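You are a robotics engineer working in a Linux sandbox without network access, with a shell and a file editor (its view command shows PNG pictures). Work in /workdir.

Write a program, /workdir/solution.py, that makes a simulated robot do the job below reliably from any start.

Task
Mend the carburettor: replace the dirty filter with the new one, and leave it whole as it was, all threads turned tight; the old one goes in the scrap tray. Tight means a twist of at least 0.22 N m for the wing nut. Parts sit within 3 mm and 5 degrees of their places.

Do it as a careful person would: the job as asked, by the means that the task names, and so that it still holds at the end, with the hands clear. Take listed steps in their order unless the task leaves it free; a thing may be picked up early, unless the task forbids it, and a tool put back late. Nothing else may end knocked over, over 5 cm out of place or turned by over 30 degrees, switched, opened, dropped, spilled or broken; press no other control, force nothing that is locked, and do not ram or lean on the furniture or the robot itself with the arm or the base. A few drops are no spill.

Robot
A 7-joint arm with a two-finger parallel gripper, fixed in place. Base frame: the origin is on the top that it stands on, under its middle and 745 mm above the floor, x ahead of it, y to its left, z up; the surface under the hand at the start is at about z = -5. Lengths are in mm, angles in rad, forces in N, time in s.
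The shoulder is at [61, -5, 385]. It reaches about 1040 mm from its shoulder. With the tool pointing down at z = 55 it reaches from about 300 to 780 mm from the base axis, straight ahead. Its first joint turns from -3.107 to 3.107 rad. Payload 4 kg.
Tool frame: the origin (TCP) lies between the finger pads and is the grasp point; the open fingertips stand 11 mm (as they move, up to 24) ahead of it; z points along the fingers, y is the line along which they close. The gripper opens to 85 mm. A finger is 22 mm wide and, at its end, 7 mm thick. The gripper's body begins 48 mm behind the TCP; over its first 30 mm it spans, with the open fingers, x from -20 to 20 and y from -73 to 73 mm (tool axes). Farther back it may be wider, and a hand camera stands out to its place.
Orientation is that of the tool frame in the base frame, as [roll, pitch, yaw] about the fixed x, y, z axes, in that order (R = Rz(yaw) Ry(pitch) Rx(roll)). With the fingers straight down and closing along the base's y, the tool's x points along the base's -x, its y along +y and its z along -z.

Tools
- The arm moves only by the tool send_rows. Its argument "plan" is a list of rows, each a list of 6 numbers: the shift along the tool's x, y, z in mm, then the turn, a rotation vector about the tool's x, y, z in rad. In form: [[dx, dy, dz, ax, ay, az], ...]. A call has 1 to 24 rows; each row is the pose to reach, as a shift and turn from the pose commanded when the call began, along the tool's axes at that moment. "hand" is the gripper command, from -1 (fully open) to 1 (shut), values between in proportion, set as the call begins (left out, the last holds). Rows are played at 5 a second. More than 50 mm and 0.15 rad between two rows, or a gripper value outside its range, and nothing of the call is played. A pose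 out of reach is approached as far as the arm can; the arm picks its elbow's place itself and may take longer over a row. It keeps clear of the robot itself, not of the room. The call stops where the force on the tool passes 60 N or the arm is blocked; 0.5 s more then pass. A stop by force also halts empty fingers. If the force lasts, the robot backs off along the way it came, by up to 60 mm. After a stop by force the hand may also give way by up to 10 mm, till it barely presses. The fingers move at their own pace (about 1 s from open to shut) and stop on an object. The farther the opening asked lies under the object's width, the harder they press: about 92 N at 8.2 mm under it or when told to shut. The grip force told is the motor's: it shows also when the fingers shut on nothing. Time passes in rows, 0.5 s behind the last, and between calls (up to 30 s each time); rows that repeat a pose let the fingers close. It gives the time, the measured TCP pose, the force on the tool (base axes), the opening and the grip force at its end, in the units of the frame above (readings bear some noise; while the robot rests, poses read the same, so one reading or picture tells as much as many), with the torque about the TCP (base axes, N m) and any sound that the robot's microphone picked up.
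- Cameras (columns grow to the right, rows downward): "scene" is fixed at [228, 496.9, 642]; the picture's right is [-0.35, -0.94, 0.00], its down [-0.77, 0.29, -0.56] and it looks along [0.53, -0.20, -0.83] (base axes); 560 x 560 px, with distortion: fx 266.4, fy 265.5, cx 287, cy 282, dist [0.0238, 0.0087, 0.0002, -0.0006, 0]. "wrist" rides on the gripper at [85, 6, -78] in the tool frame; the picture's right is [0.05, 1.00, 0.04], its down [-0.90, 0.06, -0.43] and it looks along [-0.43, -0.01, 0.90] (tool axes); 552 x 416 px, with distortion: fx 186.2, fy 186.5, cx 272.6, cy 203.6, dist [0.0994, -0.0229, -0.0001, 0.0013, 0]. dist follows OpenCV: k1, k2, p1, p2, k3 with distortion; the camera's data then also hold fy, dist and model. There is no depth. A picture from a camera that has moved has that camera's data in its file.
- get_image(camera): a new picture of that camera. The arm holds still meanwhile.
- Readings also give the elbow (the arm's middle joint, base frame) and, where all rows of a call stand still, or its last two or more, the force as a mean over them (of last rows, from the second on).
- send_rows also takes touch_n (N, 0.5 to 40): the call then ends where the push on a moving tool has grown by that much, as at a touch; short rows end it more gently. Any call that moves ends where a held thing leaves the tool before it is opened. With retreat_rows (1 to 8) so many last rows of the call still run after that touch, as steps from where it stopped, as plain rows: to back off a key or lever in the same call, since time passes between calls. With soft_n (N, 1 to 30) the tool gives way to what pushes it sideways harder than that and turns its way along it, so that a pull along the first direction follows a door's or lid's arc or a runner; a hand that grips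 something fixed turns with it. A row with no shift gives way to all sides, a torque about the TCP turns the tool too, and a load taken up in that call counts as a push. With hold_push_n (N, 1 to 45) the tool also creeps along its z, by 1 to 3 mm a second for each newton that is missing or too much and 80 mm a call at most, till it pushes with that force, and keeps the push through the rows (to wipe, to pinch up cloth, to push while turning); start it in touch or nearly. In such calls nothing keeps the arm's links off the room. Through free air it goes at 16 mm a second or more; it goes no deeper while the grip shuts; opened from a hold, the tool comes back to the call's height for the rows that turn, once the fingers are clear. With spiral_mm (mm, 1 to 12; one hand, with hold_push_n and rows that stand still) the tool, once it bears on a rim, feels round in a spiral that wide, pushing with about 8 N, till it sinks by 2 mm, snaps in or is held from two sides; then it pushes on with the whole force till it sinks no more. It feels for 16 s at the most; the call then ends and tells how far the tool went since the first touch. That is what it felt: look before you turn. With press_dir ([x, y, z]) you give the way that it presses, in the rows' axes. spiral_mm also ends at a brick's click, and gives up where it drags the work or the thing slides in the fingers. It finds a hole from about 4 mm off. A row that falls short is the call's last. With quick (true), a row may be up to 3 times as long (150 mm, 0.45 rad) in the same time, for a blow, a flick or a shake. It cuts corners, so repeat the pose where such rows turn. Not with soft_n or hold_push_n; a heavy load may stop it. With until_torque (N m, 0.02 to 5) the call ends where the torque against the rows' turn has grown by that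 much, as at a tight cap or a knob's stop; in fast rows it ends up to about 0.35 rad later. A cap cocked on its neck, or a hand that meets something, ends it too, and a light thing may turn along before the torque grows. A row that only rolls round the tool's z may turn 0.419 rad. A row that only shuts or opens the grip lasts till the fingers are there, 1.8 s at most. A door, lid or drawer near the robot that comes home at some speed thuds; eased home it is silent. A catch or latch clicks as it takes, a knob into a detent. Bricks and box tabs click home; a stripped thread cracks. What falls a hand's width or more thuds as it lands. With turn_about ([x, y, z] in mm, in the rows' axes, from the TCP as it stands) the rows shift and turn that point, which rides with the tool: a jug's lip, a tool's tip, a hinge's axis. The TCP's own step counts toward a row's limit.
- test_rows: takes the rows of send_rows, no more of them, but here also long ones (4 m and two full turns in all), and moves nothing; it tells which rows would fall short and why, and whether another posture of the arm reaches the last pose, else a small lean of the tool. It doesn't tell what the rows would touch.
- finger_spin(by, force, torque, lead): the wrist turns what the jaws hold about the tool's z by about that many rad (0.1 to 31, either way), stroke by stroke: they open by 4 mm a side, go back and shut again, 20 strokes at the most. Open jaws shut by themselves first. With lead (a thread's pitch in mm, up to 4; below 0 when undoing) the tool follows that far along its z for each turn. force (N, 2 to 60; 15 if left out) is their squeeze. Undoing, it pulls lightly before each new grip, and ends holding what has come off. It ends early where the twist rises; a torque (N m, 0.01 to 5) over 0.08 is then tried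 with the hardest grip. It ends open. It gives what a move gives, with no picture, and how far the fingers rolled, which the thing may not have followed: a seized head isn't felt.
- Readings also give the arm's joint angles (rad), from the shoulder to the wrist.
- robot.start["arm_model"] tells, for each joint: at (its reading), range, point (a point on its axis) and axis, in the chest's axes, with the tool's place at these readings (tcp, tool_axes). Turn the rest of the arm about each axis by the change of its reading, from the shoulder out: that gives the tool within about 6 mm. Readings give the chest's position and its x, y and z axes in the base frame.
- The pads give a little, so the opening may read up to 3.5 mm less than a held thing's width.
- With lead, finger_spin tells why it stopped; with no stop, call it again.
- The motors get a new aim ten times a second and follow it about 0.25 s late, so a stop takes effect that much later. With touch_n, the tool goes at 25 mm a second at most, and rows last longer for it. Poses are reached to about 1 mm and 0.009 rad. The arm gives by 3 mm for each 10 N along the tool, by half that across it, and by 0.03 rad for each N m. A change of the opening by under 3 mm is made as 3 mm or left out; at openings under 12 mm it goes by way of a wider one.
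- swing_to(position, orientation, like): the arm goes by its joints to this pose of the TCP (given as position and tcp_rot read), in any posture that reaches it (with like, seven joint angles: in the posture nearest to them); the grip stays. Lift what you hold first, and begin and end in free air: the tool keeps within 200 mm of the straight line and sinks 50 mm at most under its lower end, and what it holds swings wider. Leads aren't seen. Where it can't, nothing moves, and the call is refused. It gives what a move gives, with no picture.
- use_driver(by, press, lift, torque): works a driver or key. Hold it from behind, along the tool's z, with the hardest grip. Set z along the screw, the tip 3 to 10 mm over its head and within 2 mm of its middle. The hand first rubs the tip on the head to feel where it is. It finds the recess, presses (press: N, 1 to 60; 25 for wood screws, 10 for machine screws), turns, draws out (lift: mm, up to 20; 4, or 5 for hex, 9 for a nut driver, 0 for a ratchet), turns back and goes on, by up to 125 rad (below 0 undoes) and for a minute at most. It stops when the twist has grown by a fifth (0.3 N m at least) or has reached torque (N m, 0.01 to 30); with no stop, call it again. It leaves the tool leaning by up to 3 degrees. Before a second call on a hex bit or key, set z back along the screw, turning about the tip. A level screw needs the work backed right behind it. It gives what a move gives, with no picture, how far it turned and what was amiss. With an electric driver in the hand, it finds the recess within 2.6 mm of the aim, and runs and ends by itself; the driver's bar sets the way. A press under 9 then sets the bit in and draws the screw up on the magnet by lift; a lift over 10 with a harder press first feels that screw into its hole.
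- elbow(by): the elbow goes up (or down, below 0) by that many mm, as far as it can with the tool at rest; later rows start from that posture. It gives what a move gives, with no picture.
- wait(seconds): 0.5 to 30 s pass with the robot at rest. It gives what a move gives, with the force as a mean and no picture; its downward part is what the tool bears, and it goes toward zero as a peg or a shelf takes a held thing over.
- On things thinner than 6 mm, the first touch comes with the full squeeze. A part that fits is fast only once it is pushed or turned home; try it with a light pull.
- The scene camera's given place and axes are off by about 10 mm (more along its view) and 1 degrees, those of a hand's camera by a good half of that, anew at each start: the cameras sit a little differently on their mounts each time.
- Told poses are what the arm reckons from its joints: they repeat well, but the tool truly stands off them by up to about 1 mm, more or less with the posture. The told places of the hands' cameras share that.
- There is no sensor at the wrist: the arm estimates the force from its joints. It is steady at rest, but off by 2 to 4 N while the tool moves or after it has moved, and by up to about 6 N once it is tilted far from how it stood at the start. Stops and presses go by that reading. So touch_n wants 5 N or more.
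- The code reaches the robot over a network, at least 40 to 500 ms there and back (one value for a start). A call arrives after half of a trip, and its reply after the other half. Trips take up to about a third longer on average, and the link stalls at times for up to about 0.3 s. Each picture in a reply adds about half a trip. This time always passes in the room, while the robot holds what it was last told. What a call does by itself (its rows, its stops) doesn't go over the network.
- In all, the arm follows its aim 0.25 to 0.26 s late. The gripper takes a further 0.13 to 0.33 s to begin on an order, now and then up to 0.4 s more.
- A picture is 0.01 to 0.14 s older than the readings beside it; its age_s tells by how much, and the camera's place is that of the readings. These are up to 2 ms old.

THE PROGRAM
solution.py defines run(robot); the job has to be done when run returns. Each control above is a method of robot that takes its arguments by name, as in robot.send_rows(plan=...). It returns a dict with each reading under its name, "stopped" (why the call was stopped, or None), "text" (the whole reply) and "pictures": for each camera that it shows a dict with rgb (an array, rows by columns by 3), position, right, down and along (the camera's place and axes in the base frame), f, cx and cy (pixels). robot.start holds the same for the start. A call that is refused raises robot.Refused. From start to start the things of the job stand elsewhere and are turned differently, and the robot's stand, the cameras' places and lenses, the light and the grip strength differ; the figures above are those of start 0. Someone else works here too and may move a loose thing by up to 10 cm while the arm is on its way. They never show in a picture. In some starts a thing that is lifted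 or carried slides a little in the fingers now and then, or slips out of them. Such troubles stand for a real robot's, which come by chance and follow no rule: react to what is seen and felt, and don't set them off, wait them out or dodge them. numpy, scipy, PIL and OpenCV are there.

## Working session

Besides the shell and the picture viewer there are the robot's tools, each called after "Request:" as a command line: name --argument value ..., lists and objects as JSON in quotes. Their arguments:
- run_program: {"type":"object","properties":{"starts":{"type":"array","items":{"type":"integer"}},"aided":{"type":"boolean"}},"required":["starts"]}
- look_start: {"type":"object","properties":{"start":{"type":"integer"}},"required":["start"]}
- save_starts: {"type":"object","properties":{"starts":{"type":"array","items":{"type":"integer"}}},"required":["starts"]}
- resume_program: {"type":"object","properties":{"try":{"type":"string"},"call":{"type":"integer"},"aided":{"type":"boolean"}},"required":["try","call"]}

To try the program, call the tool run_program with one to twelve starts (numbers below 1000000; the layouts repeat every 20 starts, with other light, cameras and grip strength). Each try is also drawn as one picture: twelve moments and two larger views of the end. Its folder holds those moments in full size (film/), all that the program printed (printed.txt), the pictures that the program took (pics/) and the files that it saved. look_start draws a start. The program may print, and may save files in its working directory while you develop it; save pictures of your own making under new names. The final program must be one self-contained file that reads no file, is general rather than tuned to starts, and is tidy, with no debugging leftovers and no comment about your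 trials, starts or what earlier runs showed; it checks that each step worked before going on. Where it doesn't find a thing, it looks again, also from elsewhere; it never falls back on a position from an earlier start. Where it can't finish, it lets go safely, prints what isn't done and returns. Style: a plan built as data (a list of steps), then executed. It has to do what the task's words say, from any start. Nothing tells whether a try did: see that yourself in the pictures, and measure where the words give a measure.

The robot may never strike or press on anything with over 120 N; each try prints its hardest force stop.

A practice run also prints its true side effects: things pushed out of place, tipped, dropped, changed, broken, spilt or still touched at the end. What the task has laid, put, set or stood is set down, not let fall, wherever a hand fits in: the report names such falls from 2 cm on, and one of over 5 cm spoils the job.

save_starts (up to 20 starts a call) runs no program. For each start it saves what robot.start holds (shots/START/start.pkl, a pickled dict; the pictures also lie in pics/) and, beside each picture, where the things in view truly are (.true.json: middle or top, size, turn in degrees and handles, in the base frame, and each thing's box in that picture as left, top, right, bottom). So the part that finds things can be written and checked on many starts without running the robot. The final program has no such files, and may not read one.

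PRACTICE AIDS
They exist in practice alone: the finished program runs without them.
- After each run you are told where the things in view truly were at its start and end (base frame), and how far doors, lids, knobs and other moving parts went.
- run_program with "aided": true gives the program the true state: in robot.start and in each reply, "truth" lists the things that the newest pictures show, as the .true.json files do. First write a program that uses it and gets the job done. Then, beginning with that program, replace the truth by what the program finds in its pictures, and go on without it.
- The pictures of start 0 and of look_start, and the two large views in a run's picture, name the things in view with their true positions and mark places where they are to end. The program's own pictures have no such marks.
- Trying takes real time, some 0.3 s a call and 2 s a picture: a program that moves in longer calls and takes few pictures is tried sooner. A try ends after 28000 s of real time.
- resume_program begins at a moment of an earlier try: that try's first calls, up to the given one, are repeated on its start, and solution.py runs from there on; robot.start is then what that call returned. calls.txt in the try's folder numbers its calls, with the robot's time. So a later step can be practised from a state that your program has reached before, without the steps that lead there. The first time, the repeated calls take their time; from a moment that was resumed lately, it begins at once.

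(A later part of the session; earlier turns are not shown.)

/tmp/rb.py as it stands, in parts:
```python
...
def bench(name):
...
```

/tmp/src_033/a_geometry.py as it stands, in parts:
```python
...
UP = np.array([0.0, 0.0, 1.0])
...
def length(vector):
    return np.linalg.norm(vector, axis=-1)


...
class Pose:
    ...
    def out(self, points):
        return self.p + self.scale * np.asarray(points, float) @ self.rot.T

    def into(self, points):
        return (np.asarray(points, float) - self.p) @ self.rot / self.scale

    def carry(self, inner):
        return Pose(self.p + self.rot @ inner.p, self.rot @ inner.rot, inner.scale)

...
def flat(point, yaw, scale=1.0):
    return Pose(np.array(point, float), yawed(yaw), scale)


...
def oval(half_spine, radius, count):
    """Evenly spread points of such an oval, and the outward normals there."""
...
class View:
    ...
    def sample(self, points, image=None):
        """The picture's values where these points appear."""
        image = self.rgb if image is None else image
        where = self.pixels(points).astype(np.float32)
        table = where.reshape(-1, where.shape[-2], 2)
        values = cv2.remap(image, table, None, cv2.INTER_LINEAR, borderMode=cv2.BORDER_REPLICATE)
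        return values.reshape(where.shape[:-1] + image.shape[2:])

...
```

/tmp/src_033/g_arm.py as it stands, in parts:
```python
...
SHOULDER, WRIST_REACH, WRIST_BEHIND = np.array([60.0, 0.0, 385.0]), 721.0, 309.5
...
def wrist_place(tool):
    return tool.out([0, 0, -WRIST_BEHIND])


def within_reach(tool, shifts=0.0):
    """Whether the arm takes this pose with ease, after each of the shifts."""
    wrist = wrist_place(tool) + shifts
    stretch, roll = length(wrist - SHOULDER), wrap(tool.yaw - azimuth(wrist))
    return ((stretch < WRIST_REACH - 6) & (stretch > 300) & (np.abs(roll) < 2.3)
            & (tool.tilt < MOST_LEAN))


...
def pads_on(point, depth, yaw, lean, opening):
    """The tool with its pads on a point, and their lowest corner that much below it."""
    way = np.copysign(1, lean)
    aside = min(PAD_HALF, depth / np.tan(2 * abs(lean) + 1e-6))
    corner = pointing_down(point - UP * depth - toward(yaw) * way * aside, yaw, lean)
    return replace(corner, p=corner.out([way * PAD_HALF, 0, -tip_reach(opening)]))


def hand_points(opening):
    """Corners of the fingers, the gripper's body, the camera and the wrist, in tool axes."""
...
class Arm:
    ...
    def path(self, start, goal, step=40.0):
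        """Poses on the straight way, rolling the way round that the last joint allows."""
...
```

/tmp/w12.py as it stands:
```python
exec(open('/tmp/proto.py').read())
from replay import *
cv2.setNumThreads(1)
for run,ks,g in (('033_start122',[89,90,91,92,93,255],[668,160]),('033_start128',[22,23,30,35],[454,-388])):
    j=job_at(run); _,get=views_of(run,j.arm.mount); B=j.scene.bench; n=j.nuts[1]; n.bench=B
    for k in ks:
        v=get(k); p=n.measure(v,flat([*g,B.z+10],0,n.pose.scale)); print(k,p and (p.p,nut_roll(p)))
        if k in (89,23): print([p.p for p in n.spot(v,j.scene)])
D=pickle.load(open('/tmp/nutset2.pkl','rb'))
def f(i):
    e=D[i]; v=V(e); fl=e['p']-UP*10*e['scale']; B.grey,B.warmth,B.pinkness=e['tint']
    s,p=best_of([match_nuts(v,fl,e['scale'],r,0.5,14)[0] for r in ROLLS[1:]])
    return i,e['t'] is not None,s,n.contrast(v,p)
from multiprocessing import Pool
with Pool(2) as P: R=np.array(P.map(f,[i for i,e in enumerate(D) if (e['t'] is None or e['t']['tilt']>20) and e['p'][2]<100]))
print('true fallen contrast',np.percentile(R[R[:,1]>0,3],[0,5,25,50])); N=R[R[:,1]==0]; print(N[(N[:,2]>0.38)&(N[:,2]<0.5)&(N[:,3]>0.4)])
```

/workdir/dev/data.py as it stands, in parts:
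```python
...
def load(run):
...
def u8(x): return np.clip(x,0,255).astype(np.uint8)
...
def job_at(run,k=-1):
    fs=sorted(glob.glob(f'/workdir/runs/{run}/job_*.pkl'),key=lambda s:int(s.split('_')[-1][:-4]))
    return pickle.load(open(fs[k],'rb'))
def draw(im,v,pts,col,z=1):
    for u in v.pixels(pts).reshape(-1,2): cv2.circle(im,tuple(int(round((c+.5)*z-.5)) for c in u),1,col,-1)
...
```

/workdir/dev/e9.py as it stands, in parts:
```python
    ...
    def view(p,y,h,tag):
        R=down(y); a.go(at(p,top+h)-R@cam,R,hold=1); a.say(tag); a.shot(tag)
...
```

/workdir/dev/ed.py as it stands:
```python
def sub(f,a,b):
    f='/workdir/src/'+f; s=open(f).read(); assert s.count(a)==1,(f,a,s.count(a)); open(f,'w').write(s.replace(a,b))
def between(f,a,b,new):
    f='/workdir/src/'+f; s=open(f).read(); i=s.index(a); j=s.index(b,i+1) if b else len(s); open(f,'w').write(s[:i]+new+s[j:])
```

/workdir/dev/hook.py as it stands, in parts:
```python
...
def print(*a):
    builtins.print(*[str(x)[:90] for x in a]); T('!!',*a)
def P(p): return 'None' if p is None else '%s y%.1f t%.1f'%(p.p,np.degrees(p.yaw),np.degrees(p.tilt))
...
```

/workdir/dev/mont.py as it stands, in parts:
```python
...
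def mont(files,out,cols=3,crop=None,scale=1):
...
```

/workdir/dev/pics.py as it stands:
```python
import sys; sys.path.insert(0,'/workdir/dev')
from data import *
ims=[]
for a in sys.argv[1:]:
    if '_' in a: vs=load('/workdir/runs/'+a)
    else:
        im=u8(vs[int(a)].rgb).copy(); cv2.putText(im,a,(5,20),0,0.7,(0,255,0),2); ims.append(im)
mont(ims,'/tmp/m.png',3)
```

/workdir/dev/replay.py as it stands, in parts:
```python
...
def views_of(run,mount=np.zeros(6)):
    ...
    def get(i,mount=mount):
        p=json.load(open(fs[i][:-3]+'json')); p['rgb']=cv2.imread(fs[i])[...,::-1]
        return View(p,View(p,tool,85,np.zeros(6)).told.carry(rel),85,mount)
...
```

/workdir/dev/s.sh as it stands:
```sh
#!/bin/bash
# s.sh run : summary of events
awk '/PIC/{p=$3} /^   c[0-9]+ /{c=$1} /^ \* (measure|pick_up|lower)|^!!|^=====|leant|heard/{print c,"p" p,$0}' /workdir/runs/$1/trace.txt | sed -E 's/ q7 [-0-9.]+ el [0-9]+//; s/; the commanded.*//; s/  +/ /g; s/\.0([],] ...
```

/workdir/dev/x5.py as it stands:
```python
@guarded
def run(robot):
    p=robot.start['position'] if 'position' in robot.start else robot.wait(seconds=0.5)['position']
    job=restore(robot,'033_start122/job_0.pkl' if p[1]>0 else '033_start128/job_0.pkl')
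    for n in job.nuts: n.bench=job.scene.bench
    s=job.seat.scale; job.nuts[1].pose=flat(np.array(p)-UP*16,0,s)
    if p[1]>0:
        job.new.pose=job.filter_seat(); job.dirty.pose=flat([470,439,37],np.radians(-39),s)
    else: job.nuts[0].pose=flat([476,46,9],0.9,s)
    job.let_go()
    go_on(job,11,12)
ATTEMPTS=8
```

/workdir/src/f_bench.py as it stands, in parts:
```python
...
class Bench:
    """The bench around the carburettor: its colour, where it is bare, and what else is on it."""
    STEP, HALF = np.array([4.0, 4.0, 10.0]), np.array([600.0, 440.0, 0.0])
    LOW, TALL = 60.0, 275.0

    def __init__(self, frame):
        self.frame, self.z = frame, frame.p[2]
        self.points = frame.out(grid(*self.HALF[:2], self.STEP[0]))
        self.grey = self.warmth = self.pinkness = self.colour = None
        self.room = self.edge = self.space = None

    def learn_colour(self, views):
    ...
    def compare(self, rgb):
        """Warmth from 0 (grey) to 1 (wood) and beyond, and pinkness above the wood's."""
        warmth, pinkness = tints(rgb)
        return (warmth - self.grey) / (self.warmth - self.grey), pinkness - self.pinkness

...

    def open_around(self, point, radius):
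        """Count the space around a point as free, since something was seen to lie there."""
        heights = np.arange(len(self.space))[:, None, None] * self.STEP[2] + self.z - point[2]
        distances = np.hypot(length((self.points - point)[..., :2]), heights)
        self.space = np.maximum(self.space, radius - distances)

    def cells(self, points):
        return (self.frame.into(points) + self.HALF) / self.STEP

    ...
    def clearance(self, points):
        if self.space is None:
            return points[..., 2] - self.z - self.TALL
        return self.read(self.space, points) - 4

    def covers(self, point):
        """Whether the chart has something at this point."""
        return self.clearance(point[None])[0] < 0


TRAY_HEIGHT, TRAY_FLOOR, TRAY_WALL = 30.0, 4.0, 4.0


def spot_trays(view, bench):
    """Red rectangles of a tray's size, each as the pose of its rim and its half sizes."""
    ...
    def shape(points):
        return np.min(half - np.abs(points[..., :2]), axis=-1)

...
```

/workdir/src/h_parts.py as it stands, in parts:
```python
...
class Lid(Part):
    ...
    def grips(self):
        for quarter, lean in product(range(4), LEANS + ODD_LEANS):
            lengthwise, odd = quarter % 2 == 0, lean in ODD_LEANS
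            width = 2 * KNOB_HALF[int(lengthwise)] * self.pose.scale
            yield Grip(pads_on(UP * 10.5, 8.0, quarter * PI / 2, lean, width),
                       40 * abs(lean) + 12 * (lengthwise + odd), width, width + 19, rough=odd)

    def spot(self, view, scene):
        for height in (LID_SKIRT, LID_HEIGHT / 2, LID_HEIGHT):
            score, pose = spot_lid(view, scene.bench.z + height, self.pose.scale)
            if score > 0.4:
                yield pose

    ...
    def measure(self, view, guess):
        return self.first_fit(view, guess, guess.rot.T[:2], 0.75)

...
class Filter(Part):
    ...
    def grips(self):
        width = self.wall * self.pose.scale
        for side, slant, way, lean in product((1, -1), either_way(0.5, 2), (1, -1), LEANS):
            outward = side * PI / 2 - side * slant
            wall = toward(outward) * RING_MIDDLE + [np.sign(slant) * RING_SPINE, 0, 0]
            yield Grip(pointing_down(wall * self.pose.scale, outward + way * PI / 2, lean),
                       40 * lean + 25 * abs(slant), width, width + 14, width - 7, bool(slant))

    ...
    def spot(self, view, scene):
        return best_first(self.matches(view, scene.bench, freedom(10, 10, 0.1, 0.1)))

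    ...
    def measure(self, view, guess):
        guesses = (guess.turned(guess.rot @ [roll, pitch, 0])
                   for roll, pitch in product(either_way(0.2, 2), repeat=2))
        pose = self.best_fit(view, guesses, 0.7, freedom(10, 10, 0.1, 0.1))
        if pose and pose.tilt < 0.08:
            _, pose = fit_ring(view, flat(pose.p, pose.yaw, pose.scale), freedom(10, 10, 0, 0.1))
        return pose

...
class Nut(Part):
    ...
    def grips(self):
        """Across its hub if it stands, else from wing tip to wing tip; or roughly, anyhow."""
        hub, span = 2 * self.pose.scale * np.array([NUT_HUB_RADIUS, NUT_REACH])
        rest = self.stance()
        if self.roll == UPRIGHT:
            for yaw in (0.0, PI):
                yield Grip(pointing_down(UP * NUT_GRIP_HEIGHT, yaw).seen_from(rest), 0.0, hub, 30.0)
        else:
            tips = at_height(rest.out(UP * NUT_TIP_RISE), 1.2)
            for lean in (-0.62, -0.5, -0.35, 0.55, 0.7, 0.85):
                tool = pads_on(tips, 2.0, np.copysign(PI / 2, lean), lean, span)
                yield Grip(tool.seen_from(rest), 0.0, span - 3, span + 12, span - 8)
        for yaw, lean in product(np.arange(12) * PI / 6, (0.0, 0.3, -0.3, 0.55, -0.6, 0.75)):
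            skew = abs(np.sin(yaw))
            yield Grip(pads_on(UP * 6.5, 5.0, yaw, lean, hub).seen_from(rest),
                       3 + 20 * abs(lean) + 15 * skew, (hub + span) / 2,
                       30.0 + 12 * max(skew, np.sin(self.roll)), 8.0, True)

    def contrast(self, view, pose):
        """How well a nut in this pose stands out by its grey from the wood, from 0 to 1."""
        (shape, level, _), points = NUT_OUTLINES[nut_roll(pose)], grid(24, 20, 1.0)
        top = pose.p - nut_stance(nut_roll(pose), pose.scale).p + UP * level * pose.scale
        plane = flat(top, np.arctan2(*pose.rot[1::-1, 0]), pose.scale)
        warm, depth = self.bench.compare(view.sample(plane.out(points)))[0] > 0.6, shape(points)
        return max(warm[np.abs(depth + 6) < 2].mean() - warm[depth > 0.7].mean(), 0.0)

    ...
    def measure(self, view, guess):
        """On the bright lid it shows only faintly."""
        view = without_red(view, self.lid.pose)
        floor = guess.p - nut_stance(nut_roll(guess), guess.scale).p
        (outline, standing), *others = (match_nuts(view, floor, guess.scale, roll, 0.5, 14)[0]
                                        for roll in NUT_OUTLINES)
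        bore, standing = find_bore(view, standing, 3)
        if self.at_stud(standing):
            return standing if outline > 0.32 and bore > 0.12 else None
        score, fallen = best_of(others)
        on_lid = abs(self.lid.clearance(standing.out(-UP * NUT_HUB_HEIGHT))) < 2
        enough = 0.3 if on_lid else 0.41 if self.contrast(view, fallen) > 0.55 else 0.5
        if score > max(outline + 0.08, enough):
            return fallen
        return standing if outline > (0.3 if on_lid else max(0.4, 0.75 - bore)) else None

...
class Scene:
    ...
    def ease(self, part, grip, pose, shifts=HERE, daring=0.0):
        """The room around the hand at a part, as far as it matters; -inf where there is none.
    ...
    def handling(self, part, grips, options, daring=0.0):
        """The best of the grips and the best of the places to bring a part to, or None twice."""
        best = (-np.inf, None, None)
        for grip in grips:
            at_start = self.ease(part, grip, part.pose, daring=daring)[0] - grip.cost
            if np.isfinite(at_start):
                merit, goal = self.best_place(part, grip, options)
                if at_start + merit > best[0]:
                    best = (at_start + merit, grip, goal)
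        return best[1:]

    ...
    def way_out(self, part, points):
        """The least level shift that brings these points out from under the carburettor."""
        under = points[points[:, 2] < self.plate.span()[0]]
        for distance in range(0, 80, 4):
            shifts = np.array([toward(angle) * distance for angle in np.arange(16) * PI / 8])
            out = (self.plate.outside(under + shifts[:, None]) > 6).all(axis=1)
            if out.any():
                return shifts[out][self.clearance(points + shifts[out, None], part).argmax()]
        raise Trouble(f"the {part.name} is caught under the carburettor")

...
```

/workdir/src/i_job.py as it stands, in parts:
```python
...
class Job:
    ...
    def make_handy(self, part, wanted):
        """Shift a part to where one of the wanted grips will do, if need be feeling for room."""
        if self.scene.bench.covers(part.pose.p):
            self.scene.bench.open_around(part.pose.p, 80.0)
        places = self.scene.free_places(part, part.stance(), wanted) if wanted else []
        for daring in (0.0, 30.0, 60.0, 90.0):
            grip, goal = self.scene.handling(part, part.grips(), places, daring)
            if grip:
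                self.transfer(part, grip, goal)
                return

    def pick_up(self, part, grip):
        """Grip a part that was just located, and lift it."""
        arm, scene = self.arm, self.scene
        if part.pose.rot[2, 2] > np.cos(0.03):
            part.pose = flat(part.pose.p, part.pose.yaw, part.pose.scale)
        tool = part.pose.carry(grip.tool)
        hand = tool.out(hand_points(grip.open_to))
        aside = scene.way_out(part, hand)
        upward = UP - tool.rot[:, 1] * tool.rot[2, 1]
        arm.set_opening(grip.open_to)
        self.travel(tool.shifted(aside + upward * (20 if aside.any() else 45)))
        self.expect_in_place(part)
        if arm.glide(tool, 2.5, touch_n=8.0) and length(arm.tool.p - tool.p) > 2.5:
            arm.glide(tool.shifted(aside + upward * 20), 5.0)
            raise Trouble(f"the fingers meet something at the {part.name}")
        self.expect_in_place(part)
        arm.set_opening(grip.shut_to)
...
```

View /tmp/m.png

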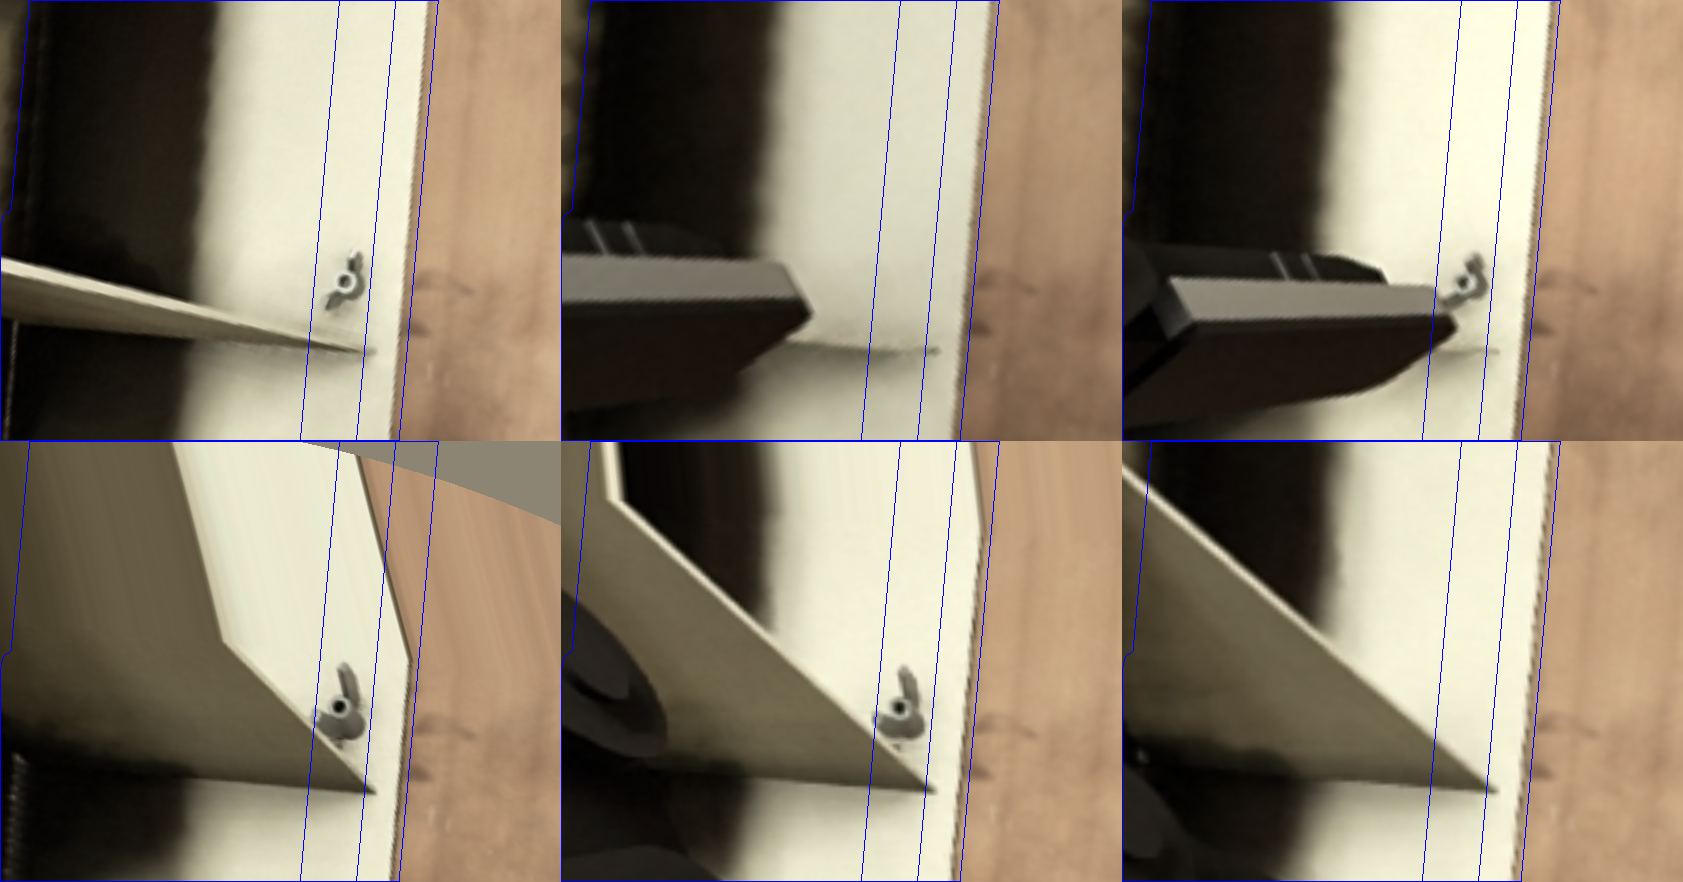

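```bash
cd /workdir && grep -B7 "measure right wing nut \[ 666.7" runs/036_start128/trace.txt | cut -c1-120; cat > /tmp/w15.py <<'E'
import sys; sys.path.insert(0,'/workdir/dev')
from replay import *
run='033_start128'; j=job_at(run); sc=j.scene; B=sc.bench; n=j.nuts[1]; n.bench=B
vs=load('/workdir/runs/036_start128'); v=vs[22]
p=n.measure(v,flat([666.7,-142.5,18.7],0,n.pose.scale)); print(p and n.contrast(v,p))
im=u8(v.rgb).copy(); draw(im,v,np.array([666.7,-142.5,14.3])+oval(0,25,20)[0],(0,255,0)); mont([im,u8(vs[3].rgb)],'/tmp/m.png',2)
n.pose=flat([455.1,-387.5,8.7],np.radians(120),n.pose.scale); B.open_around(n.pose.p,80)
rows=[]
for g in n.grips():
    t=n.pose.carry(g.tool); P=t.out(hand_points(g.open_to)); c=B.clearance(P); k=c.argmin()
    forearm = wrist_place(t)+np.array([[0, -back, 0.8 * back - 60] for back in (80, 160)])@B.frame.rot.T
    if within_reach(t): rows.append(((c<1).sum(),round(np.degrees(t.yaw)),round(np.arcsin(t.rot[2,0]),2),t.into(P[c<1][:3]).round().tolist(),B.clearance(forearm),P[length(P-t.p)>60,2].min().round(),[sc.ease(n,g,n.pose,daring=d)[0].round() for d in (0,90)],[x.name for x in sc.things if x is not n and x.clearance(P).min()<1]))
for r in sorted(rows,key=lambda r:r[0])[:7]: print(*r)
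t=pads_on(n.pose.p,5,0.09,-0.6,13); print(length(wrist_place(t)-SHOULDER))
E
python3 /tmp/w15.py
```

```text
   c76 look_at/travel/move t 542.9 [ 763.2 -120.8   82.9] y-133.3 t0.1 F [-0.9, -0.5, 2.3] Mz 0.22 w 85.2 g 0.0 q7 -2.26
   c77 PIC 22 close_up/look_at/look
      match_nuts False 0.5 0.32 [ 651.5 -130.9   18.7] y63.2 t0.0
      match_nuts True 0.5 0.28 [ 662.1 -143.    15.2] y135.4 t90.0
      match_nuts Prop 0.5 0.41 [ 666.7 -142.5   14.3] y-128.4 t60.0
      match_nuts Inv 0.5 0.27 [ 671.7 -145.    15.7] y60.2 t0.0
      find_bore 0.07
 * measure right wing nut [ 666.7 -142.5   14.3] y-128.4 t60.0 d [2.5 0.  0. ] TRUE [476.0, 46.0, 8.0] y51.0 t0 z[-1.0, 
0.7193259091357052
6 0 -0.6 [[-20.0, 68.0, -50.0], [-68.0, -30.0, -82.0], [-68.0, 30.0, -82.0]] [129.91  93.15] 27.0 [np.float64(-inf), np.float64(-inf)] []
9 30 -0.6 [[-20.0, -68.0, -50.0], [-0.0, -68.0, -50.0], [20.0, -68.0, -50.0]] [114.17  85.29] 27.0 [np.float64(-inf), np.float64(-inf)] []
13 -150 0.75 [[-20.0, 68.0, -50.0], [-0.0, 68.0, -50.0], [20.0, 68.0, -50.0]] [140.13  84.47] 39.0 [np.float64(-inf), np.float64(-inf)] []
16 -120 0.75 [[-20.0, 68.0, -50.0], [0.0, 68.0, -50.0], [20.0, 68.0, -50.0]] [81.05 48.47] 39.0 [np.float64(-inf), np.float64(-inf)] []
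17 60 -0.6 [[-20.0, -68.0, -50.0], [0.0, -68.0, -50.0], [20.0, -68.0, -50.0]] [64.94 77.14] 27.0 [np.float64(-inf), np.float64(-inf)] []
19 -120 0.55 [[-20.0, 68.0, -50.0], [0.0, 68.0, -50.0], [20.0, 68.0, -50.0]] [56.33 85.76] 59.0 [np.float64(-inf), np.float64(-inf)] []
20 -150 0.55 [[-20.0, 68.0, -50.0], [-0.0, 68.0, -50.0], [20.0, 68.0, -50.0]] [104.02  89.13] 59.0 [np.float64(-inf), np.float64(-inf)] []
692.1895442398898
```

View /tmp/m.png

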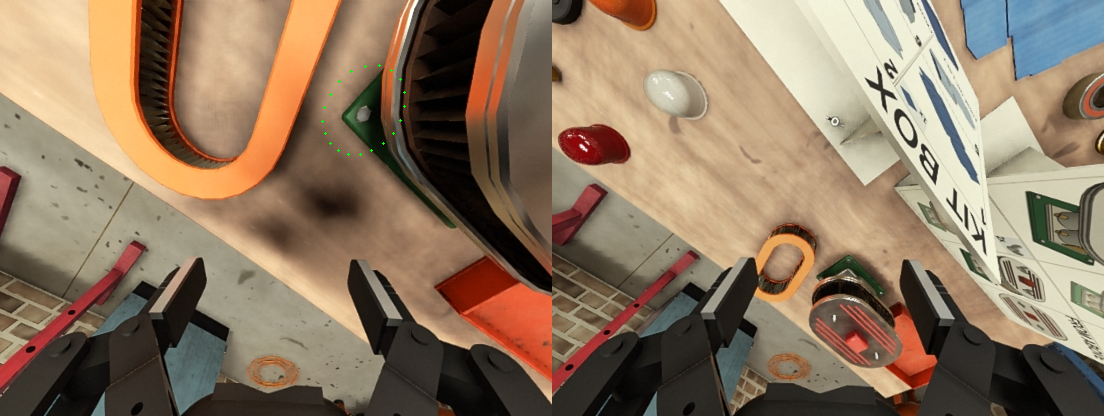

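```bash
cd /workdir && cat > /tmp/e10.py <<'E'
import sys; sys.path.insert(0,'/workdir/dev')
from ed import *
between('h_parts.py','        warm, depth = self.bench','    def spot(self, view, scene):\n        """It may lie','''        (warmth, pinkness), depth = self.bench.compare(view.sample(plane.out(points))), shape(points)
        wood, grey = warmth > 0.6, (warmth < 0.6) & (pinkness > -0.3)
        return max(grey[depth > 0.7].mean() + wood[np.abs(depth + 6) < 2].mean() - 1, 0.0)

'''.replace('''        (warmth, pinkness), depth = self.bench.compare(view.sample(plane.out(points))), shape(points)
        wood, grey = warmth > 0.6, (warmth < 0.6) & (pinkness > -0.3)
''','''        warmth, pinkness = self.bench.compare(view.sample(plane.out(points)))
        wood, grey, depth = warmth > 0.6, (warmth < 0.6) & (pinkness > -0.3), shape(points)
'''))
sub('i_job.py','''        if self.scene.bench.covers(part.pose.p):
            self.scene.bench.open_around(part.pose.p, 80.0)
''','''        self.scene.bench.open_around(part.pose.p)
''')
between('f_bench.py','    def open_around(','    def cells(','''    def open_around(self, point):
        """If something lies at this point on a stand's base, the stand is hollow around it."""
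        if self.covers(point + UP * self.LOW):
            heights = np.arange(len(self.space))[:, None, None] * self.STEP[2] + self.z - point[2]
            distances = np.hypot(length((self.points - point)[..., :2]), heights)
            self.space = np.maximum(self.space, self.HOLLOW - distances)

''')
sub('f_bench.py','LOW, TALL = 60.0, 275.0','LOW, TALL, HOLLOW = 60.0, 275.0, 140.0')
sub('h_parts.py','''            if np.isfinite(at_start):
''','''            tool = part.pose.carry(grip.tool)
            hand = tool.out(hand_points(grip.open_to))
            if np.isfinite(at_start) and within_reach(tool, self.way_out(part, hand)):
''')
E
python3 /tmp/e10.py; OMP_NUM_THREADS=1 OPENBLAS_NUM_THREADS=1 python3 /tmp/w12.py; sed -i 's/n.pose.p,80)/n.pose.p)/; s/for d in (0,90)/for d in (0,30,60,90)/; s/\[0\].round() for d/[0].round().item() for d/' /tmp/w15.py; python3 /tmp/w15.py; dev/build.sh dev/resume.py dev/x5.py
```

```text
89 None
[array([671.1 , 162.98,  -2.36]), array([672.1 , 161.97,  -3.24]), array([672.1 , 164.99,  -1.86]), array([670.09, 168.01,   1.16])]
90 (array([670.51, 162.51,  -3.3 ]), 2.0943951023931953)
91 (array([670.51, 163.02,  -3.3 ]), 2.0943951023931953)
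92 (array([670.01, 163.02,  -3.3 ]), 2.0943951023931953)
93 (array([670.51, 163.02,  -3.3 ]), 2.0943951023931953)
255 (array([671.02, 163.52,  -2.42]), 1.5707963267948966)
22 (array([ 453.76, -390.31,    8.62]), 0.0)
23 (array([ 454.56, -387.96,    8.62]), 0.0)
[array([ 578.33, -100.86,   18.72]), array([ 453.1 , -388.68,    4.31]), array([ 454.11, -387.67,    8.72]), array([ 398.57, -143.28,    5.19])]
30 (array([ 453.5 , -390.58,    8.62]), 0.0)
35 None
true fallen contrast [0.52 0.92 0.98 0.99]
[[173.     0.     0.48   0.52]
 [425.     0.     0.42   0.85]
 [449.     0.     0.42   0.86]
 [452.     0.     0.43   0.88]
 [514.     0.     0.4    0.95]]
None
0 0 -0.6 [] [129.91  93.15] 27.0 [29.0, -inf, 21.0, -inf] []
0 30 -0.6 [] [114.17  85.29] 27.0 [19.0, -inf, -inf, -inf] []
3 60 -0.6 [[-68.0, -30.0, -125.0], [-53.0, -30.0, -125.0], [-45.0, -48.0, -150.0]] [64.94 77.14] 27.0 [-inf, -inf, -inf, -inf] []
4 -30 -0.3 [[-68.0, 30.0, -125.0], [-53.0, 30.0, -125.0], [-38.0, 30.0, -125.0]] [61.37 96.  ] 63.0 [-inf, -inf, -inf, -inf] []
4 0 -0.3 [[-68.0, -30.0, -125.0], [-68.0, 30.0, -125.0], [-53.0, -30.0, -125.0]] [70.9 96. ] 63.0 [-inf, -inf, -inf, -inf] []
4 60 -0.3 [[-68.0, -30.0, -125.0], [-53.0, -30.0, -125.0], [-38.0, -30.0, -125.0]] [54.09 96.  ] 63.0 [-inf, -inf, -inf, -inf] []
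5 -150 0.75 [[102.0, 48.0, -70.0], [87.0, 48.0, -105.0], [108.0, 48.0, -105.0]] [140.13  84.47] 39.0 [-inf, -inf, -inf, -inf] []
692.1895442398898
```

```bash
cd /workdir && python3 - <<'E'
import sys; sys.path.insert(0,'/workdir/dev')
from replay import *
run='033_start122'; j=job_at(run); _,get=views_of(run,j.arm.mount); B=j.scene.bench; n=j.nuts[1]; n.bench=B
for k in (90,91,92,93,255):
    v=get(k); p=n.measure(v,flat([668,160,B.z+10],0,n.pose.scale)); print(n.contrast(v,p))
E
sed -i 's/self.contrast(view, fallen) > 0.55/self.contrast(view, fallen) > 0.6/' src/h_parts.py; dev/build.sh dev/resume.py dev/x5.py
```

```text
0.7211162576787884
0.7175191353766301
0.7093558030288099
0.7025064879603167
0.7550924986546452
```

Request:
resume_program --try "033_start128" --call 144 --aided true

```text
start 128: the program ran to its end; ended at 1044 s after 275 calls; force stops 0; side effects: none; picture: runs/037_start128/film.png
truly, at the start (base frame, mm): new filter middle [702.0, -229.0, 21.0], turned -155.0 degrees; air cleaner lid middle [621.0, -86.0, 122.0], turned 95.0 degrees; wing nut middle [616.0, -27.0, 128.0], turned 6.0 degrees; dirty filter middle [621.0, -86.0, 93.0], turned 95.0 degrees; scrap tray top [611.0, 149.0, 4.0], turned 99.0 degrees; kit box leaflet middle [395.0, -487.0, 132.0], turned -85.0 degrees; blue kit box left front ear middle [247.0, -361.0, 1.0], turned to -0.0 degrees (shut 90.0, open 0.0); carburettor leaflet middle [310.0, -43.0, 132.0], turned 97.0 degrees; hub bearing middle [166.0, -204.0, 11.0], turned -116.0 degrees; blue kit box inner wall middle [149.0, -285.0, 1.0], turned to 0.0 degrees (shut 90.0, open 0.0); blue kit box wall top middle [144.0, -312.0, 1.0], turned to -0.0 degrees (shut 90.0, open 0.0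); blue kit box left side middle [224.0, -466.0, 1.0], turned to 0.0 degrees (shut 90.0, open 0.0); blue kit box front wall middle [138.0, -339.0, 1.0], turned to -0.0 degrees (shut 90.0, open 0.0)
truly, at the end (base frame, mm): new filter middle [702.0, -229.0, 21.0], turned -155.0 degrees; air cleaner lid middle [621.0, -86.0, 122.0], turned 95.0 degrees; wing nut middle [476.0, 46.0, 8.0], turned 51.0 degrees; dirty filter middle [621.0, -86.0, 93.0], turned 95.0 degrees; scrap tray top [611.0, 149.0, 4.0], turned 99.0 degrees; scrap tray middle [611.0, 149.0, 15.0], turned 99.0 degrees; carburettor leaflet middle [310.0, -43.0, 132.0], turned 97.0 degrees
truly, parts that move: blue kit box left front ear turns from 90 (shut) to 0 (open) degrees: -0 at the start, -0 to -0 on the way, -0 at the end; blue kit box inner wall turns from 90 (shut) to 0 (open) degrees: 0 at the start, 0 to 0 on the way, 0 at the end; blue kit box wall top turns from 90 (shut) to 0 (open) degrees: -0 at the start, -0 to -0 on the way, -0 at the end; blue kit box left side turns from 90 (shut) to 0 (open) degrees: 0 at the start, 0 to 0 on the way, 0 at the end; blue kit box front wall turns from 90 (shut) to 0 (open) degrees: -0 at the start, -0 to -0 on the way, -0 at the end; blue kit box left back ear turns from 90 (shut) to 0 (open) degrees: 0 at the start, 0 to 0 on the way, 0 at the end
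screw the right wing nut tight: stopped in row 8: the force on the tool changed by as much
screw the right wing nut tight: stopped in row 9: the force on the tool changed by as much
screw the right wing nut tight: stopped in row 8: the force on the tool changed by as much
screw the right wing nut tight: stopped in row 8: the force on the tool changed by as much
screw the right wing nut tight: the right wing nut is nowhere to be seen
screw the right wing nut tight: stopped in row 9: the force on the tool changed by as much
screw the right wing nut tight: stopped in row 8: the force on the tool changed by as much
screw the right wing nut tight: the right wing nut is nowhere to be seen
FAILED screw the right wing nut tight
```

```bash
cd /workdir && dev/s.sh 037_start128 | grep -v "None" | head -12; grep -B3 "^!!.*stopped in row" runs/037_start128/trace.txt | grep -v '^!!' | cut -c1-130 | head -12; grep -B5 "measure right wing nut None" runs/037_start128/trace.txt | grep -A4 "False 0.5 .* \[ 45[0-9].* -3[89]" | grep "False\|bore" | cut -c1-70 | head
```

```text
c1 p ===== screw the right tight call 1
c14 p3 measure right [ 455.1 -387.2 8.7] y129.3 t0.0 TRUE [457, -387, 11] y120.0 t0 z[2, 20]
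c14 p3 pick_up right rough True cost 28.0 tool [ 461.5 -386.2 26.3] y9.3 t34.4
c18 p3 !! screw the right tight: stopped in row 8: the force on the tool changed by as much as was asked
c24 p4 measure right [ 455.2 -387.4 8.7] y126.3 t0.0 TRUE [457, -387, 11] y120.0 t0 z[2, 20]
c24 p4 pick_up right rough True cost 30.0 tool [ 460.5 -383.5 26.3] y36.3 t34.4
c29 p4 !! screw the right tight: stopped in row 9: the force on the tool changed by as much as was asked
c36 p5 measure right [ 452.8 -386.1 8.7] y120.3 t0.0 TRUE [454, -386, 11] y121.0 t0 z[2, 20]
c36 p5 pick_up right rough True cost 28.0 tool [ 459.4 -386.1 26.3] y0.3 t34.4
c40 p5 !! screw the right tight: stopped in row 8: the force on the tool changed by as much as was asked
c54 p8 measure right [ 452.3 -386.3 8.7] y126.3 t0.0 TRUE [454, -386, 11] y121.0 t0 z[2, 20]
c54 p8 pick_up right rough True cost 28.0 tool [ 458.8 -385.6 26.3] y6.3 t34.4
   c16 travel/rise_for/move t 379.2 [ 502.2 -325.5  301.1] y-124.7 t0.0 F [-0.5, -1.0, 0.8] Mz -0.09 w 40.5 g 0.1 q7 -1.73 el 712
   c17 pick_up/travel/move t 384.5 [ 461.5 -386.   301.9] y9.2 t34.2 F [1.6, -0.7, 0.8] Mz -0.19 w 40.5 g 0.2 q7 0.64 el 585
   c18 pick_up/travel/move t 386.8 [ 461.2 -385.8  277.4] y9.3 t34.3 F [0.9, -1.1, 4.0] Mz -0.19 w 40.5 g 0.2 q7 0.61 el 579 stopp
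--
   c27 pick_up/travel/move t 414.6 [ 462.3 -380.1  311.3] y29.9 t32.9 F [0.0, 0.8, 1.8] Mz -0.06 w 42.3 g 0.1 q7 0.79 el 642
   c28 pick_up/travel/move t 415.8 [ 460.6 -383.3  311.4] y36.4 t34.3 F [-0.6, -0.6, 2.0] Mz 0.05 w 42.3 g 0.1 q7 0.84 el 651
   c29 pick_up/travel/move t 418.3 [ 461.3 -382.7  282.2] y36.5 t34.3 F [0.8, -0.6, 2.2] Mz 0.0 w 42.3 g 0.2 q7 0.80 el 641 stoppe
--
   c38 travel/rise_for/move t 442.9 [ 506.7 -347.2  301.8] y-124.9 t0.2 F [-1.6, 1.8, -0.7] Mz -0.21 w 40.5 g 0.0 q7 -1.59 el 708
   c39 pick_up/travel/move t 448.2 [ 459.2 -385.5  302.1] y0.2 t34.3 F [0.4, -1.1, 0.1] Mz 0.01 w 40.5 g 0.1 q7 0.77 el 567
   c40 pick_up/travel/move t 450.6 [ 460.3 -385.3  277. ] y0.2 t34.4 F [1.6, -0.9, 2.3] Mz 0.02 w 40.5 g 0.2 q7 0.75 el 564 stoppe
--
      match_nuts False 0.5 0.45 [ 455.8 -381.8    8.7] y117.3 t0.0
      find_bore 0.18
      match_nuts False 0.5 0.45 [ 455.6 -380.5    8.7] y117.3 t0.0
      find_bore 0.17
      match_nuts False 0.5 0.44 [ 459.1 -381.     8.7] y117.3 t0.0
      find_bore 0.16
      match_nuts False 0.5 0.38 [ 450.8 -385.3    8.7] y120.3 t0.0
      find_bore 0.28
      match_nuts False 0.5 0.32 [ 451.5 -384.9    8.7] y120.3 t0.0
      find_bore 0.56
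```

```bash
cd /workdir && cat > /tmp/e11.py <<'E'
import sys; sys.path.insert(0,'/workdir/dev')
from ed import *
sub('f_bench.py','''        return self.clearance(point[None])[0] < 0
''','''        return self.clearance(point[None])[0] < 0

    def overhangs(self, points):
        """Whether the space gets tight on the way up from these points."""
        above = np.min([self.clearance(points + UP * rise) for rise in range(15, 300, 15)], axis=0)
        return above < np.minimum(self.clearance(points), 12) - 0.5
''')
sub('h_parts.py','out from under the carburettor."""','out from under anything."""')
sub('h_parts.py','''> 6).all(axis=1)
''','''> 6).all(axis=1)
            out &= ~self.bench.overhangs(points + shifts[:, None]).any(axis=1)
''')
sub('h_parts.py','is caught under the carburettor','is caught under something')
sub('h_parts.py','0.55, -0.6, 0.75)','0.55, -0.5, 0.75)')
E
python3 /tmp/e11.py; cat >> /tmp/w15.py <<'E'
for g in n.grips():
    t=n.pose.carry(g.tool)
    if np.isfinite(sc.ease(n,g,n.pose)[0]):
        a=sc.way_out(n,t.out(hand_points(g.open_to))); print(np.degrees(t.yaw).round(),a,within_reach(t,a))
print(sc.way_out(n,n.pose.p+oval(0,10,8)[0]))
E
python3 /tmp/w15.py; dev/build.sh dev/resume.py dev/x5.py
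```

```text
None
0 0 -0.5 [] [107.04  97.  ] 39.0 [23.0, -inf, -inf, -inf] []
1 30 -0.5 [[-68.0, -30.0, -125.0]] [94.11 94.39] 39.0 [-inf, -inf, -inf, -inf] []
2 -30 -0.5 [[-68.0, 30.0, -125.0], [-53.0, 30.0, -125.0]] [81.45 93.64] 39.0 [-inf, -inf, -inf, -inf] []
4 -30 -0.3 [[-68.0, 30.0, -125.0], [-53.0, 30.0, -125.0], [-38.0, 30.0, -125.0]] [61.37 96.  ] 63.0 [-inf, -inf, -inf, -inf] []
4 0 -0.3 [[-68.0, -30.0, -125.0], [-68.0, 30.0, -125.0], [-53.0, -30.0, -125.0]] [70.9 96. ] 63.0 [-inf, -inf, -inf, -inf] []
4 60 -0.3 [[-68.0, -30.0, -125.0], [-53.0, -30.0, -125.0], [-38.0, -30.0, -125.0]] [54.09 96.  ] 63.0 [-inf, -inf, -inf, -inf] []
4 60 -0.5 [[-68.0, -30.0, -125.0], [-53.0, -30.0, -125.0], [-38.0, -30.0, -125.0]] [50.51 93.64] 39.0 [-inf, -inf, -inf, -inf] []
692.1895442398898
-0.0 [29.56 12.25  0.  ] True
[24.  0.  0.]
```

```bash
cd /workdir && sed -i 's/0.55, -0.5, 0.75)/0.55, -0.55, 0.75)/' src/h_parts.py; python3 /tmp/w15.py | tail -4; dev/build.sh dev/resume.py dev/x5.py
```

```text
692.1895442398898
-0.0 [29.56 12.25  0.  ] True
30.0 [40.  0.  0.] True
[24.  0.  0.]
```

Request:
resume_program --try "033_start128" --call 144 --aided true

```text
start 128: the program ran to its end; ended at 567 s after 71 calls; force stops 0; side effects: none; picture: runs/038_start128/film.png
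truly, at the start (base frame, mm): new filter middle [702.0, -229.0, 21.0], turned -155.0 degrees; air cleaner lid middle [621.0, -86.0, 122.0], turned 95.0 degrees; wing nut middle [616.0, -27.0, 128.0], turned 6.0 degrees; dirty filter middle [621.0, -86.0, 93.0], turned 95.0 degrees; scrap tray top [611.0, 149.0, 4.0], turned 99.0 degrees; kit box leaflet middle [395.0, -487.0, 132.0], turned -85.0 degrees; blue kit box left front ear middle [247.0, -361.0, 1.0], turned to -0.0 degrees (shut 90.0, open 0.0); carburettor leaflet middle [310.0, -43.0, 132.0], turned 97.0 degrees; hub bearing middle [166.0, -204.0, 11.0], turned -116.0 degrees; blue kit box inner wall middle [149.0, -285.0, 1.0], turned to 0.0 degrees (shut 90.0, open 0.0); blue kit box wall top middle [144.0, -312.0, 1.0], turned to -0.0 degrees (shut 90.0, open 0.0); blue kit box left side middle [224.0, -466.0, 1.0], turned to 0.0 degrees (shut 90.0, open 0.0); blue kit box front wall middle [138.0, -339.0, 1.0], turned to -0.0 degrees (shut 90.0, open 0.0)
truly, at the end (base frame, mm): new filter middle [702.0, -229.0, 21.0], turned -155.0 degrees; air cleaner lid middle [621.0, -86.0, 122.0], turned 95.0 degrees; wing nut middle [439.0, -384.0, 11.0], turned 162.0 degrees; wing nut middle [476.0, 46.0, 8.0], turned 51.0 degrees; dirty filter middle [621.0, -86.0, 93.0], turned 95.0 degrees; scrap tray top [611.0, 149.0, 4.0], turned 99.0 degrees; white lens middle [623.0, -542.0, 26.0], turned 112.0 degrees; kit box leaflet middle [385.0, -488.0, 132.0], turned -83.0 degrees; orange lens middle [591.0, -648.0, 26.0], turned 94.0 degrees; red lens middle [786.0, -571.0, 26.0], turned 44.0 degrees; blue kit box left front ear middle [247.0, -361.0, 1.0], turned to -0.0 degrees (shut 90.0, open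 0.0); knurled thumb nut middle [756.0, -670.0, 7.0], turned 68.0 degrees; blue kit box left side middle [224.0, -466.0, 1.0], turned to 0.0 degrees (shut 90.0, open 0.0); carburettor leaflet middle [310.0, -43.0, 132.0], turned 97.0 degrees
truly, parts that move: blue kit box left front ear turns from 90 (shut) to 0 (open) degrees: -0 at the start, -0 to -0 on the way, -0 at the end; blue kit box inner wall turns from 90 (shut) to 0 (open) degrees: 0 at the start, 0 to 0 on the way, 0 at the end; blue kit box wall top turns from 90 (shut) to 0 (open) degrees: -0 at the start, -0 to -0 on the way, -0 at the end; blue kit box left side turns from 90 (shut) to 0 (open) degrees: 0 at the start, 0 to 0 on the way, 0 at the end; blue kit box front wall turns from 90 (shut) to 0 (open) degrees: -0 at the start, -0 to -0 on the way, -0 at the end; blue kit box left back ear turns from 90 (shut) to 0 (open) degrees: 0 at the start, 0 to 0 on the way, 0 at the end
screw the right wing nut tight: the fingers miss the right wing nut
screw the right wing nut tight: the hand has no room or reach for the right wing nut
screw the right wing nut tight: the hand has no room or reach for the right wing nut
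screw the right wing nut tight: the hand has no room or reach for the right wing nut
screw the right wing nut tight: the hand has no room or reach for the right wing nut
screw the right wing nut tight: the hand has no room or reach for the right wing nut
screw the right wing nut tight: the hand has no room or reach for the right wing nut
screw the right wing nut tight: the hand has no room or reach for the right wing nut
FAILED screw the right wing nut tight
```

```bash
cd /workdir && grep -A14 "\* pick_up" runs/038_start128/trace.txt | cut -c1-170 | head -18; python3 dev/pics.py 038_start128 4 5 6
```

```text
 * pick_up right wing nut rough True cost 27.0 tool [ 461.  -387.5   26.5] y-2.7 t31.5
   c15 transfer/pick_up/set_opening t 377.6 [ 501.6 -324.6  267.5] y-124.8 t0.2 F [-0.6, 0.0, 0.1] Mz 0.04 w 40.5 g 0.0 q7 -1.75 el 704
   c16 pick_up/travel/move t 382.7 [ 489.5 -374.8  196.6] y-2.9 t31.3 F [0.5, 0.1, 1.8] Mz -0.1 w 40.5 g 0.0 q7 0.38 el 509
   c17 pick_up/travel/move t 383.9 [ 490.7 -375.1  196.4] y-2.9 t31.3 F [0.1, -0.4, 1.7] Mz -0.16 w 40.5 g 0.2 q7 0.39 el 507
   c18 pick_up/travel/move t 389.4 [ 490.4 -375.1   79.9] y-2.9 t31.3 F [0.0, -0.6, 2.8] Mz -0.06 w 40.5 g 0.0 q7 0.33 el 444
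   c19 pick_up/travel/move t 391.8 [ 490.3 -375.5   46.2] y-2.9 t31.3 F [-0.9, -1.2, 2.9] Mz 0.0 w 40.5 g 0.2 q7 0.33 el 420
   c20 PIC 4 pick_up/expect_in_place/look
 * track right wing nut [ 455.1 -387.3    8.7] y-62.7 t0.0 d [0. 0. 0.] TRUE [457.0, -387.0, 11.0] y120.0 t0 z[2.0, 20.0]
   c21 make_handy/transfer/pick_up t 396.4 [ 461.3 -387.6   26.8] y-2.9 t31.2 F [2.3, -0.3, 2.3] Mz 0.09 w 40.5 g 0.1 q7 0.30 el 428
   c22 PIC 5 pick_up/expect_in_place/look
 * track right wing nut [ 455.1 -387.3    8.7] y-62.7 t0.0 d [0. 0. 0.] TRUE [444.0, -386.0, 11.0] y122.0 t0 z[2.0, 20.0]
   c23 transfer/pick_up/set_opening t 398.9 [ 462.2 -388.2   28.4] y-2.5 t31.2 F [1.2, -0.3, 4.6] Mz -0.06 w 8.1 g 0.0 q7 0.30 el 428
   c24 transfer/pick_up/set_opening t 400.9 [ 462.1 -388.2   28.3] y-2.4 t31.3 F [0.2, -0.6, 0.0] Mz -0.18 w 40.8 g 0.1 q7 0.30 el 428
   c25 make_handy/transfer/pick_up t 403.5 [ 490.6 -374.8   46.1] y-2.5 t31.3 F [-0.8, -1.3, -0.2] Mz -0.03 w 40.8 g 0.1 q7 0.33 el 422
!! screw the right wing nut tight: the fingers miss the right wing nut
```

View /tmp/m.png

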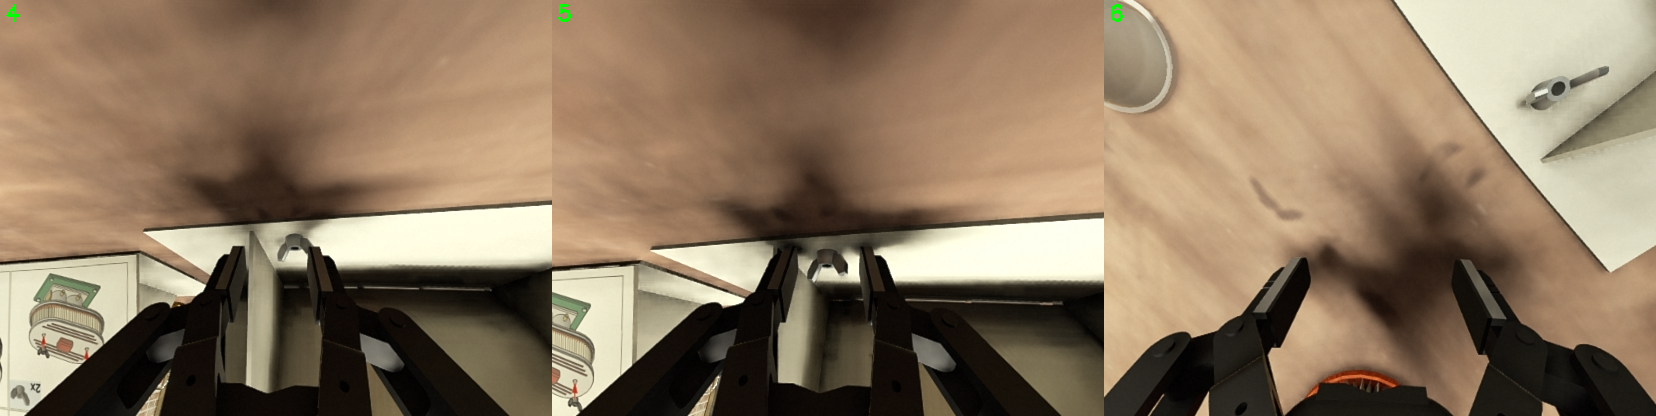

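```bash
cd /workdir && python3 - <<'E'
import sys; sys.path.insert(0,'/workdir/dev')
from ed import *
sub('h_parts.py','for distance in range(0, 80, 4):','for distance in range(0, 80, 2):')
sub('h_parts.py','shifts[:, None]) > 6).all','shifts[:, None]) > 7).all')
E
python3 /tmp/w15.py | tail -3; dev/build.sh dev/resume.py dev/x5.py
```

```text
-0.0 [29.56 12.25  0.  ] True
30.0 [38.  0.  0.] True
[24.  0.  0.]
```

Request:
resume_program --try "033_start128" --call 144 --aided true

```text
start 128: the program ran to its end; ended at 593 s after 79 calls; force stops 0; side effects: none; picture: runs/039_start128/film.png
truly, at the start (base frame, mm): new filter middle [702.0, -229.0, 21.0], turned -155.0 degrees; air cleaner lid middle [621.0, -86.0, 122.0], turned 95.0 degrees; wing nut middle [616.0, -27.0, 128.0], turned 6.0 degrees; dirty filter middle [621.0, -86.0, 93.0], turned 95.0 degrees; scrap tray top [611.0, 149.0, 4.0], turned 99.0 degrees; kit box leaflet middle [395.0, -487.0, 132.0], turned -85.0 degrees; blue kit box left front ear middle [247.0, -361.0, 1.0], turned to -0.0 degrees (shut 90.0, open 0.0); carburettor leaflet middle [310.0, -43.0, 132.0], turned 97.0 degrees; hub bearing middle [166.0, -204.0, 11.0], turned -116.0 degrees; blue kit box inner wall middle [149.0, -285.0, 1.0], turned to 0.0 degrees (shut 90.0, open 0.0); blue kit box wall top middle [144.0, -312.0, 1.0], turned to -0.0 degrees (shut 90.0, open 0.0); blue kit box left side middle [224.0, -466.0, 1.0], turned to 0.0 degrees (shut 90.0, open 0.0); blue kit box front wall middle [138.0, -339.0, 1.0], turned to -0.0 degrees (shut 90.0, open 0.0)
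truly, at the end (base frame, mm): new filter middle [702.0, -229.0, 21.0], turned -155.0 degrees; air cleaner lid middle [621.0, -86.0, 122.0], turned 95.0 degrees; wing nut middle [437.0, -382.0, 11.0], turned 150.0 degrees; wing nut middle [476.0, 46.0, 8.0], turned 51.0 degrees; dirty filter middle [621.0, -86.0, 93.0], turned 95.0 degrees; scrap tray top [611.0, 149.0, 4.0], turned 99.0 degrees; white lens middle [623.0, -542.0, 26.0], turned 112.0 degrees; kit box leaflet middle [383.0, -488.0, 132.0], turned -83.0 degrees; orange lens middle [591.0, -648.0, 26.0], turned 94.0 degrees; red lens middle [786.0, -571.0, 26.0], turned 44.0 degrees; blue kit box left front ear middle [247.0, -361.0, 1.0], turned to -0.0 degrees (shut 90.0, open 0.0); knurled thumb nut middle [756.0, -670.0, 7.0], turned 68.0 degrees; blue kit box left side middle [224.0, -466.0, 1.0], turned to 0.0 degrees (shut 90.0, open 0.0); carburettor leaflet middle [310.0, -43.0, 132.0], turned 97.0 degrees
truly, parts that move: blue kit box left front ear turns from 90 (shut) to 0 (open) degrees: -0 at the start, -0 to -0 on the way, -0 at the end; blue kit box inner wall turns from 90 (shut) to 0 (open) degrees: 0 at the start, 0 to 0 on the way, 0 at the end; blue kit box wall top turns from 90 (shut) to 0 (open) degrees: -0 at the start, -0 to -0 on the way, -0 at the end; blue kit box left side turns from 90 (shut) to 0 (open) degrees: 0 at the start, 0 to 0 on the way, 0 at the end; blue kit box front wall turns from 90 (shut) to 0 (open) degrees: -0 at the start, -0 to -0 on the way, -0 at the end; blue kit box left back ear turns from 90 (shut) to 0 (open) degrees: 0 at the start, 0 to 0 on the way, 0 at the end
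screw the right wing nut tight: the fingers miss the right wing nut
screw the right wing nut tight: the hand has no room or reach for the right wing nut
screw the right wing nut tight: the hand has no room or reach for the right wing nut
screw the right wing nut tight: the hand has no room or reach for the right wing nut
screw the right wing nut tight: the hand has no room or reach for the right wing nut
screw the right wing nut tight: the hand has no room or reach for the right wing nut
screw the right wing nut tight: the hand has no room or reach for the right wing nut
screw the right wing nut tight: the hand has no room or reach for the right wing nut
FAILED screw the right wing nut tight
```

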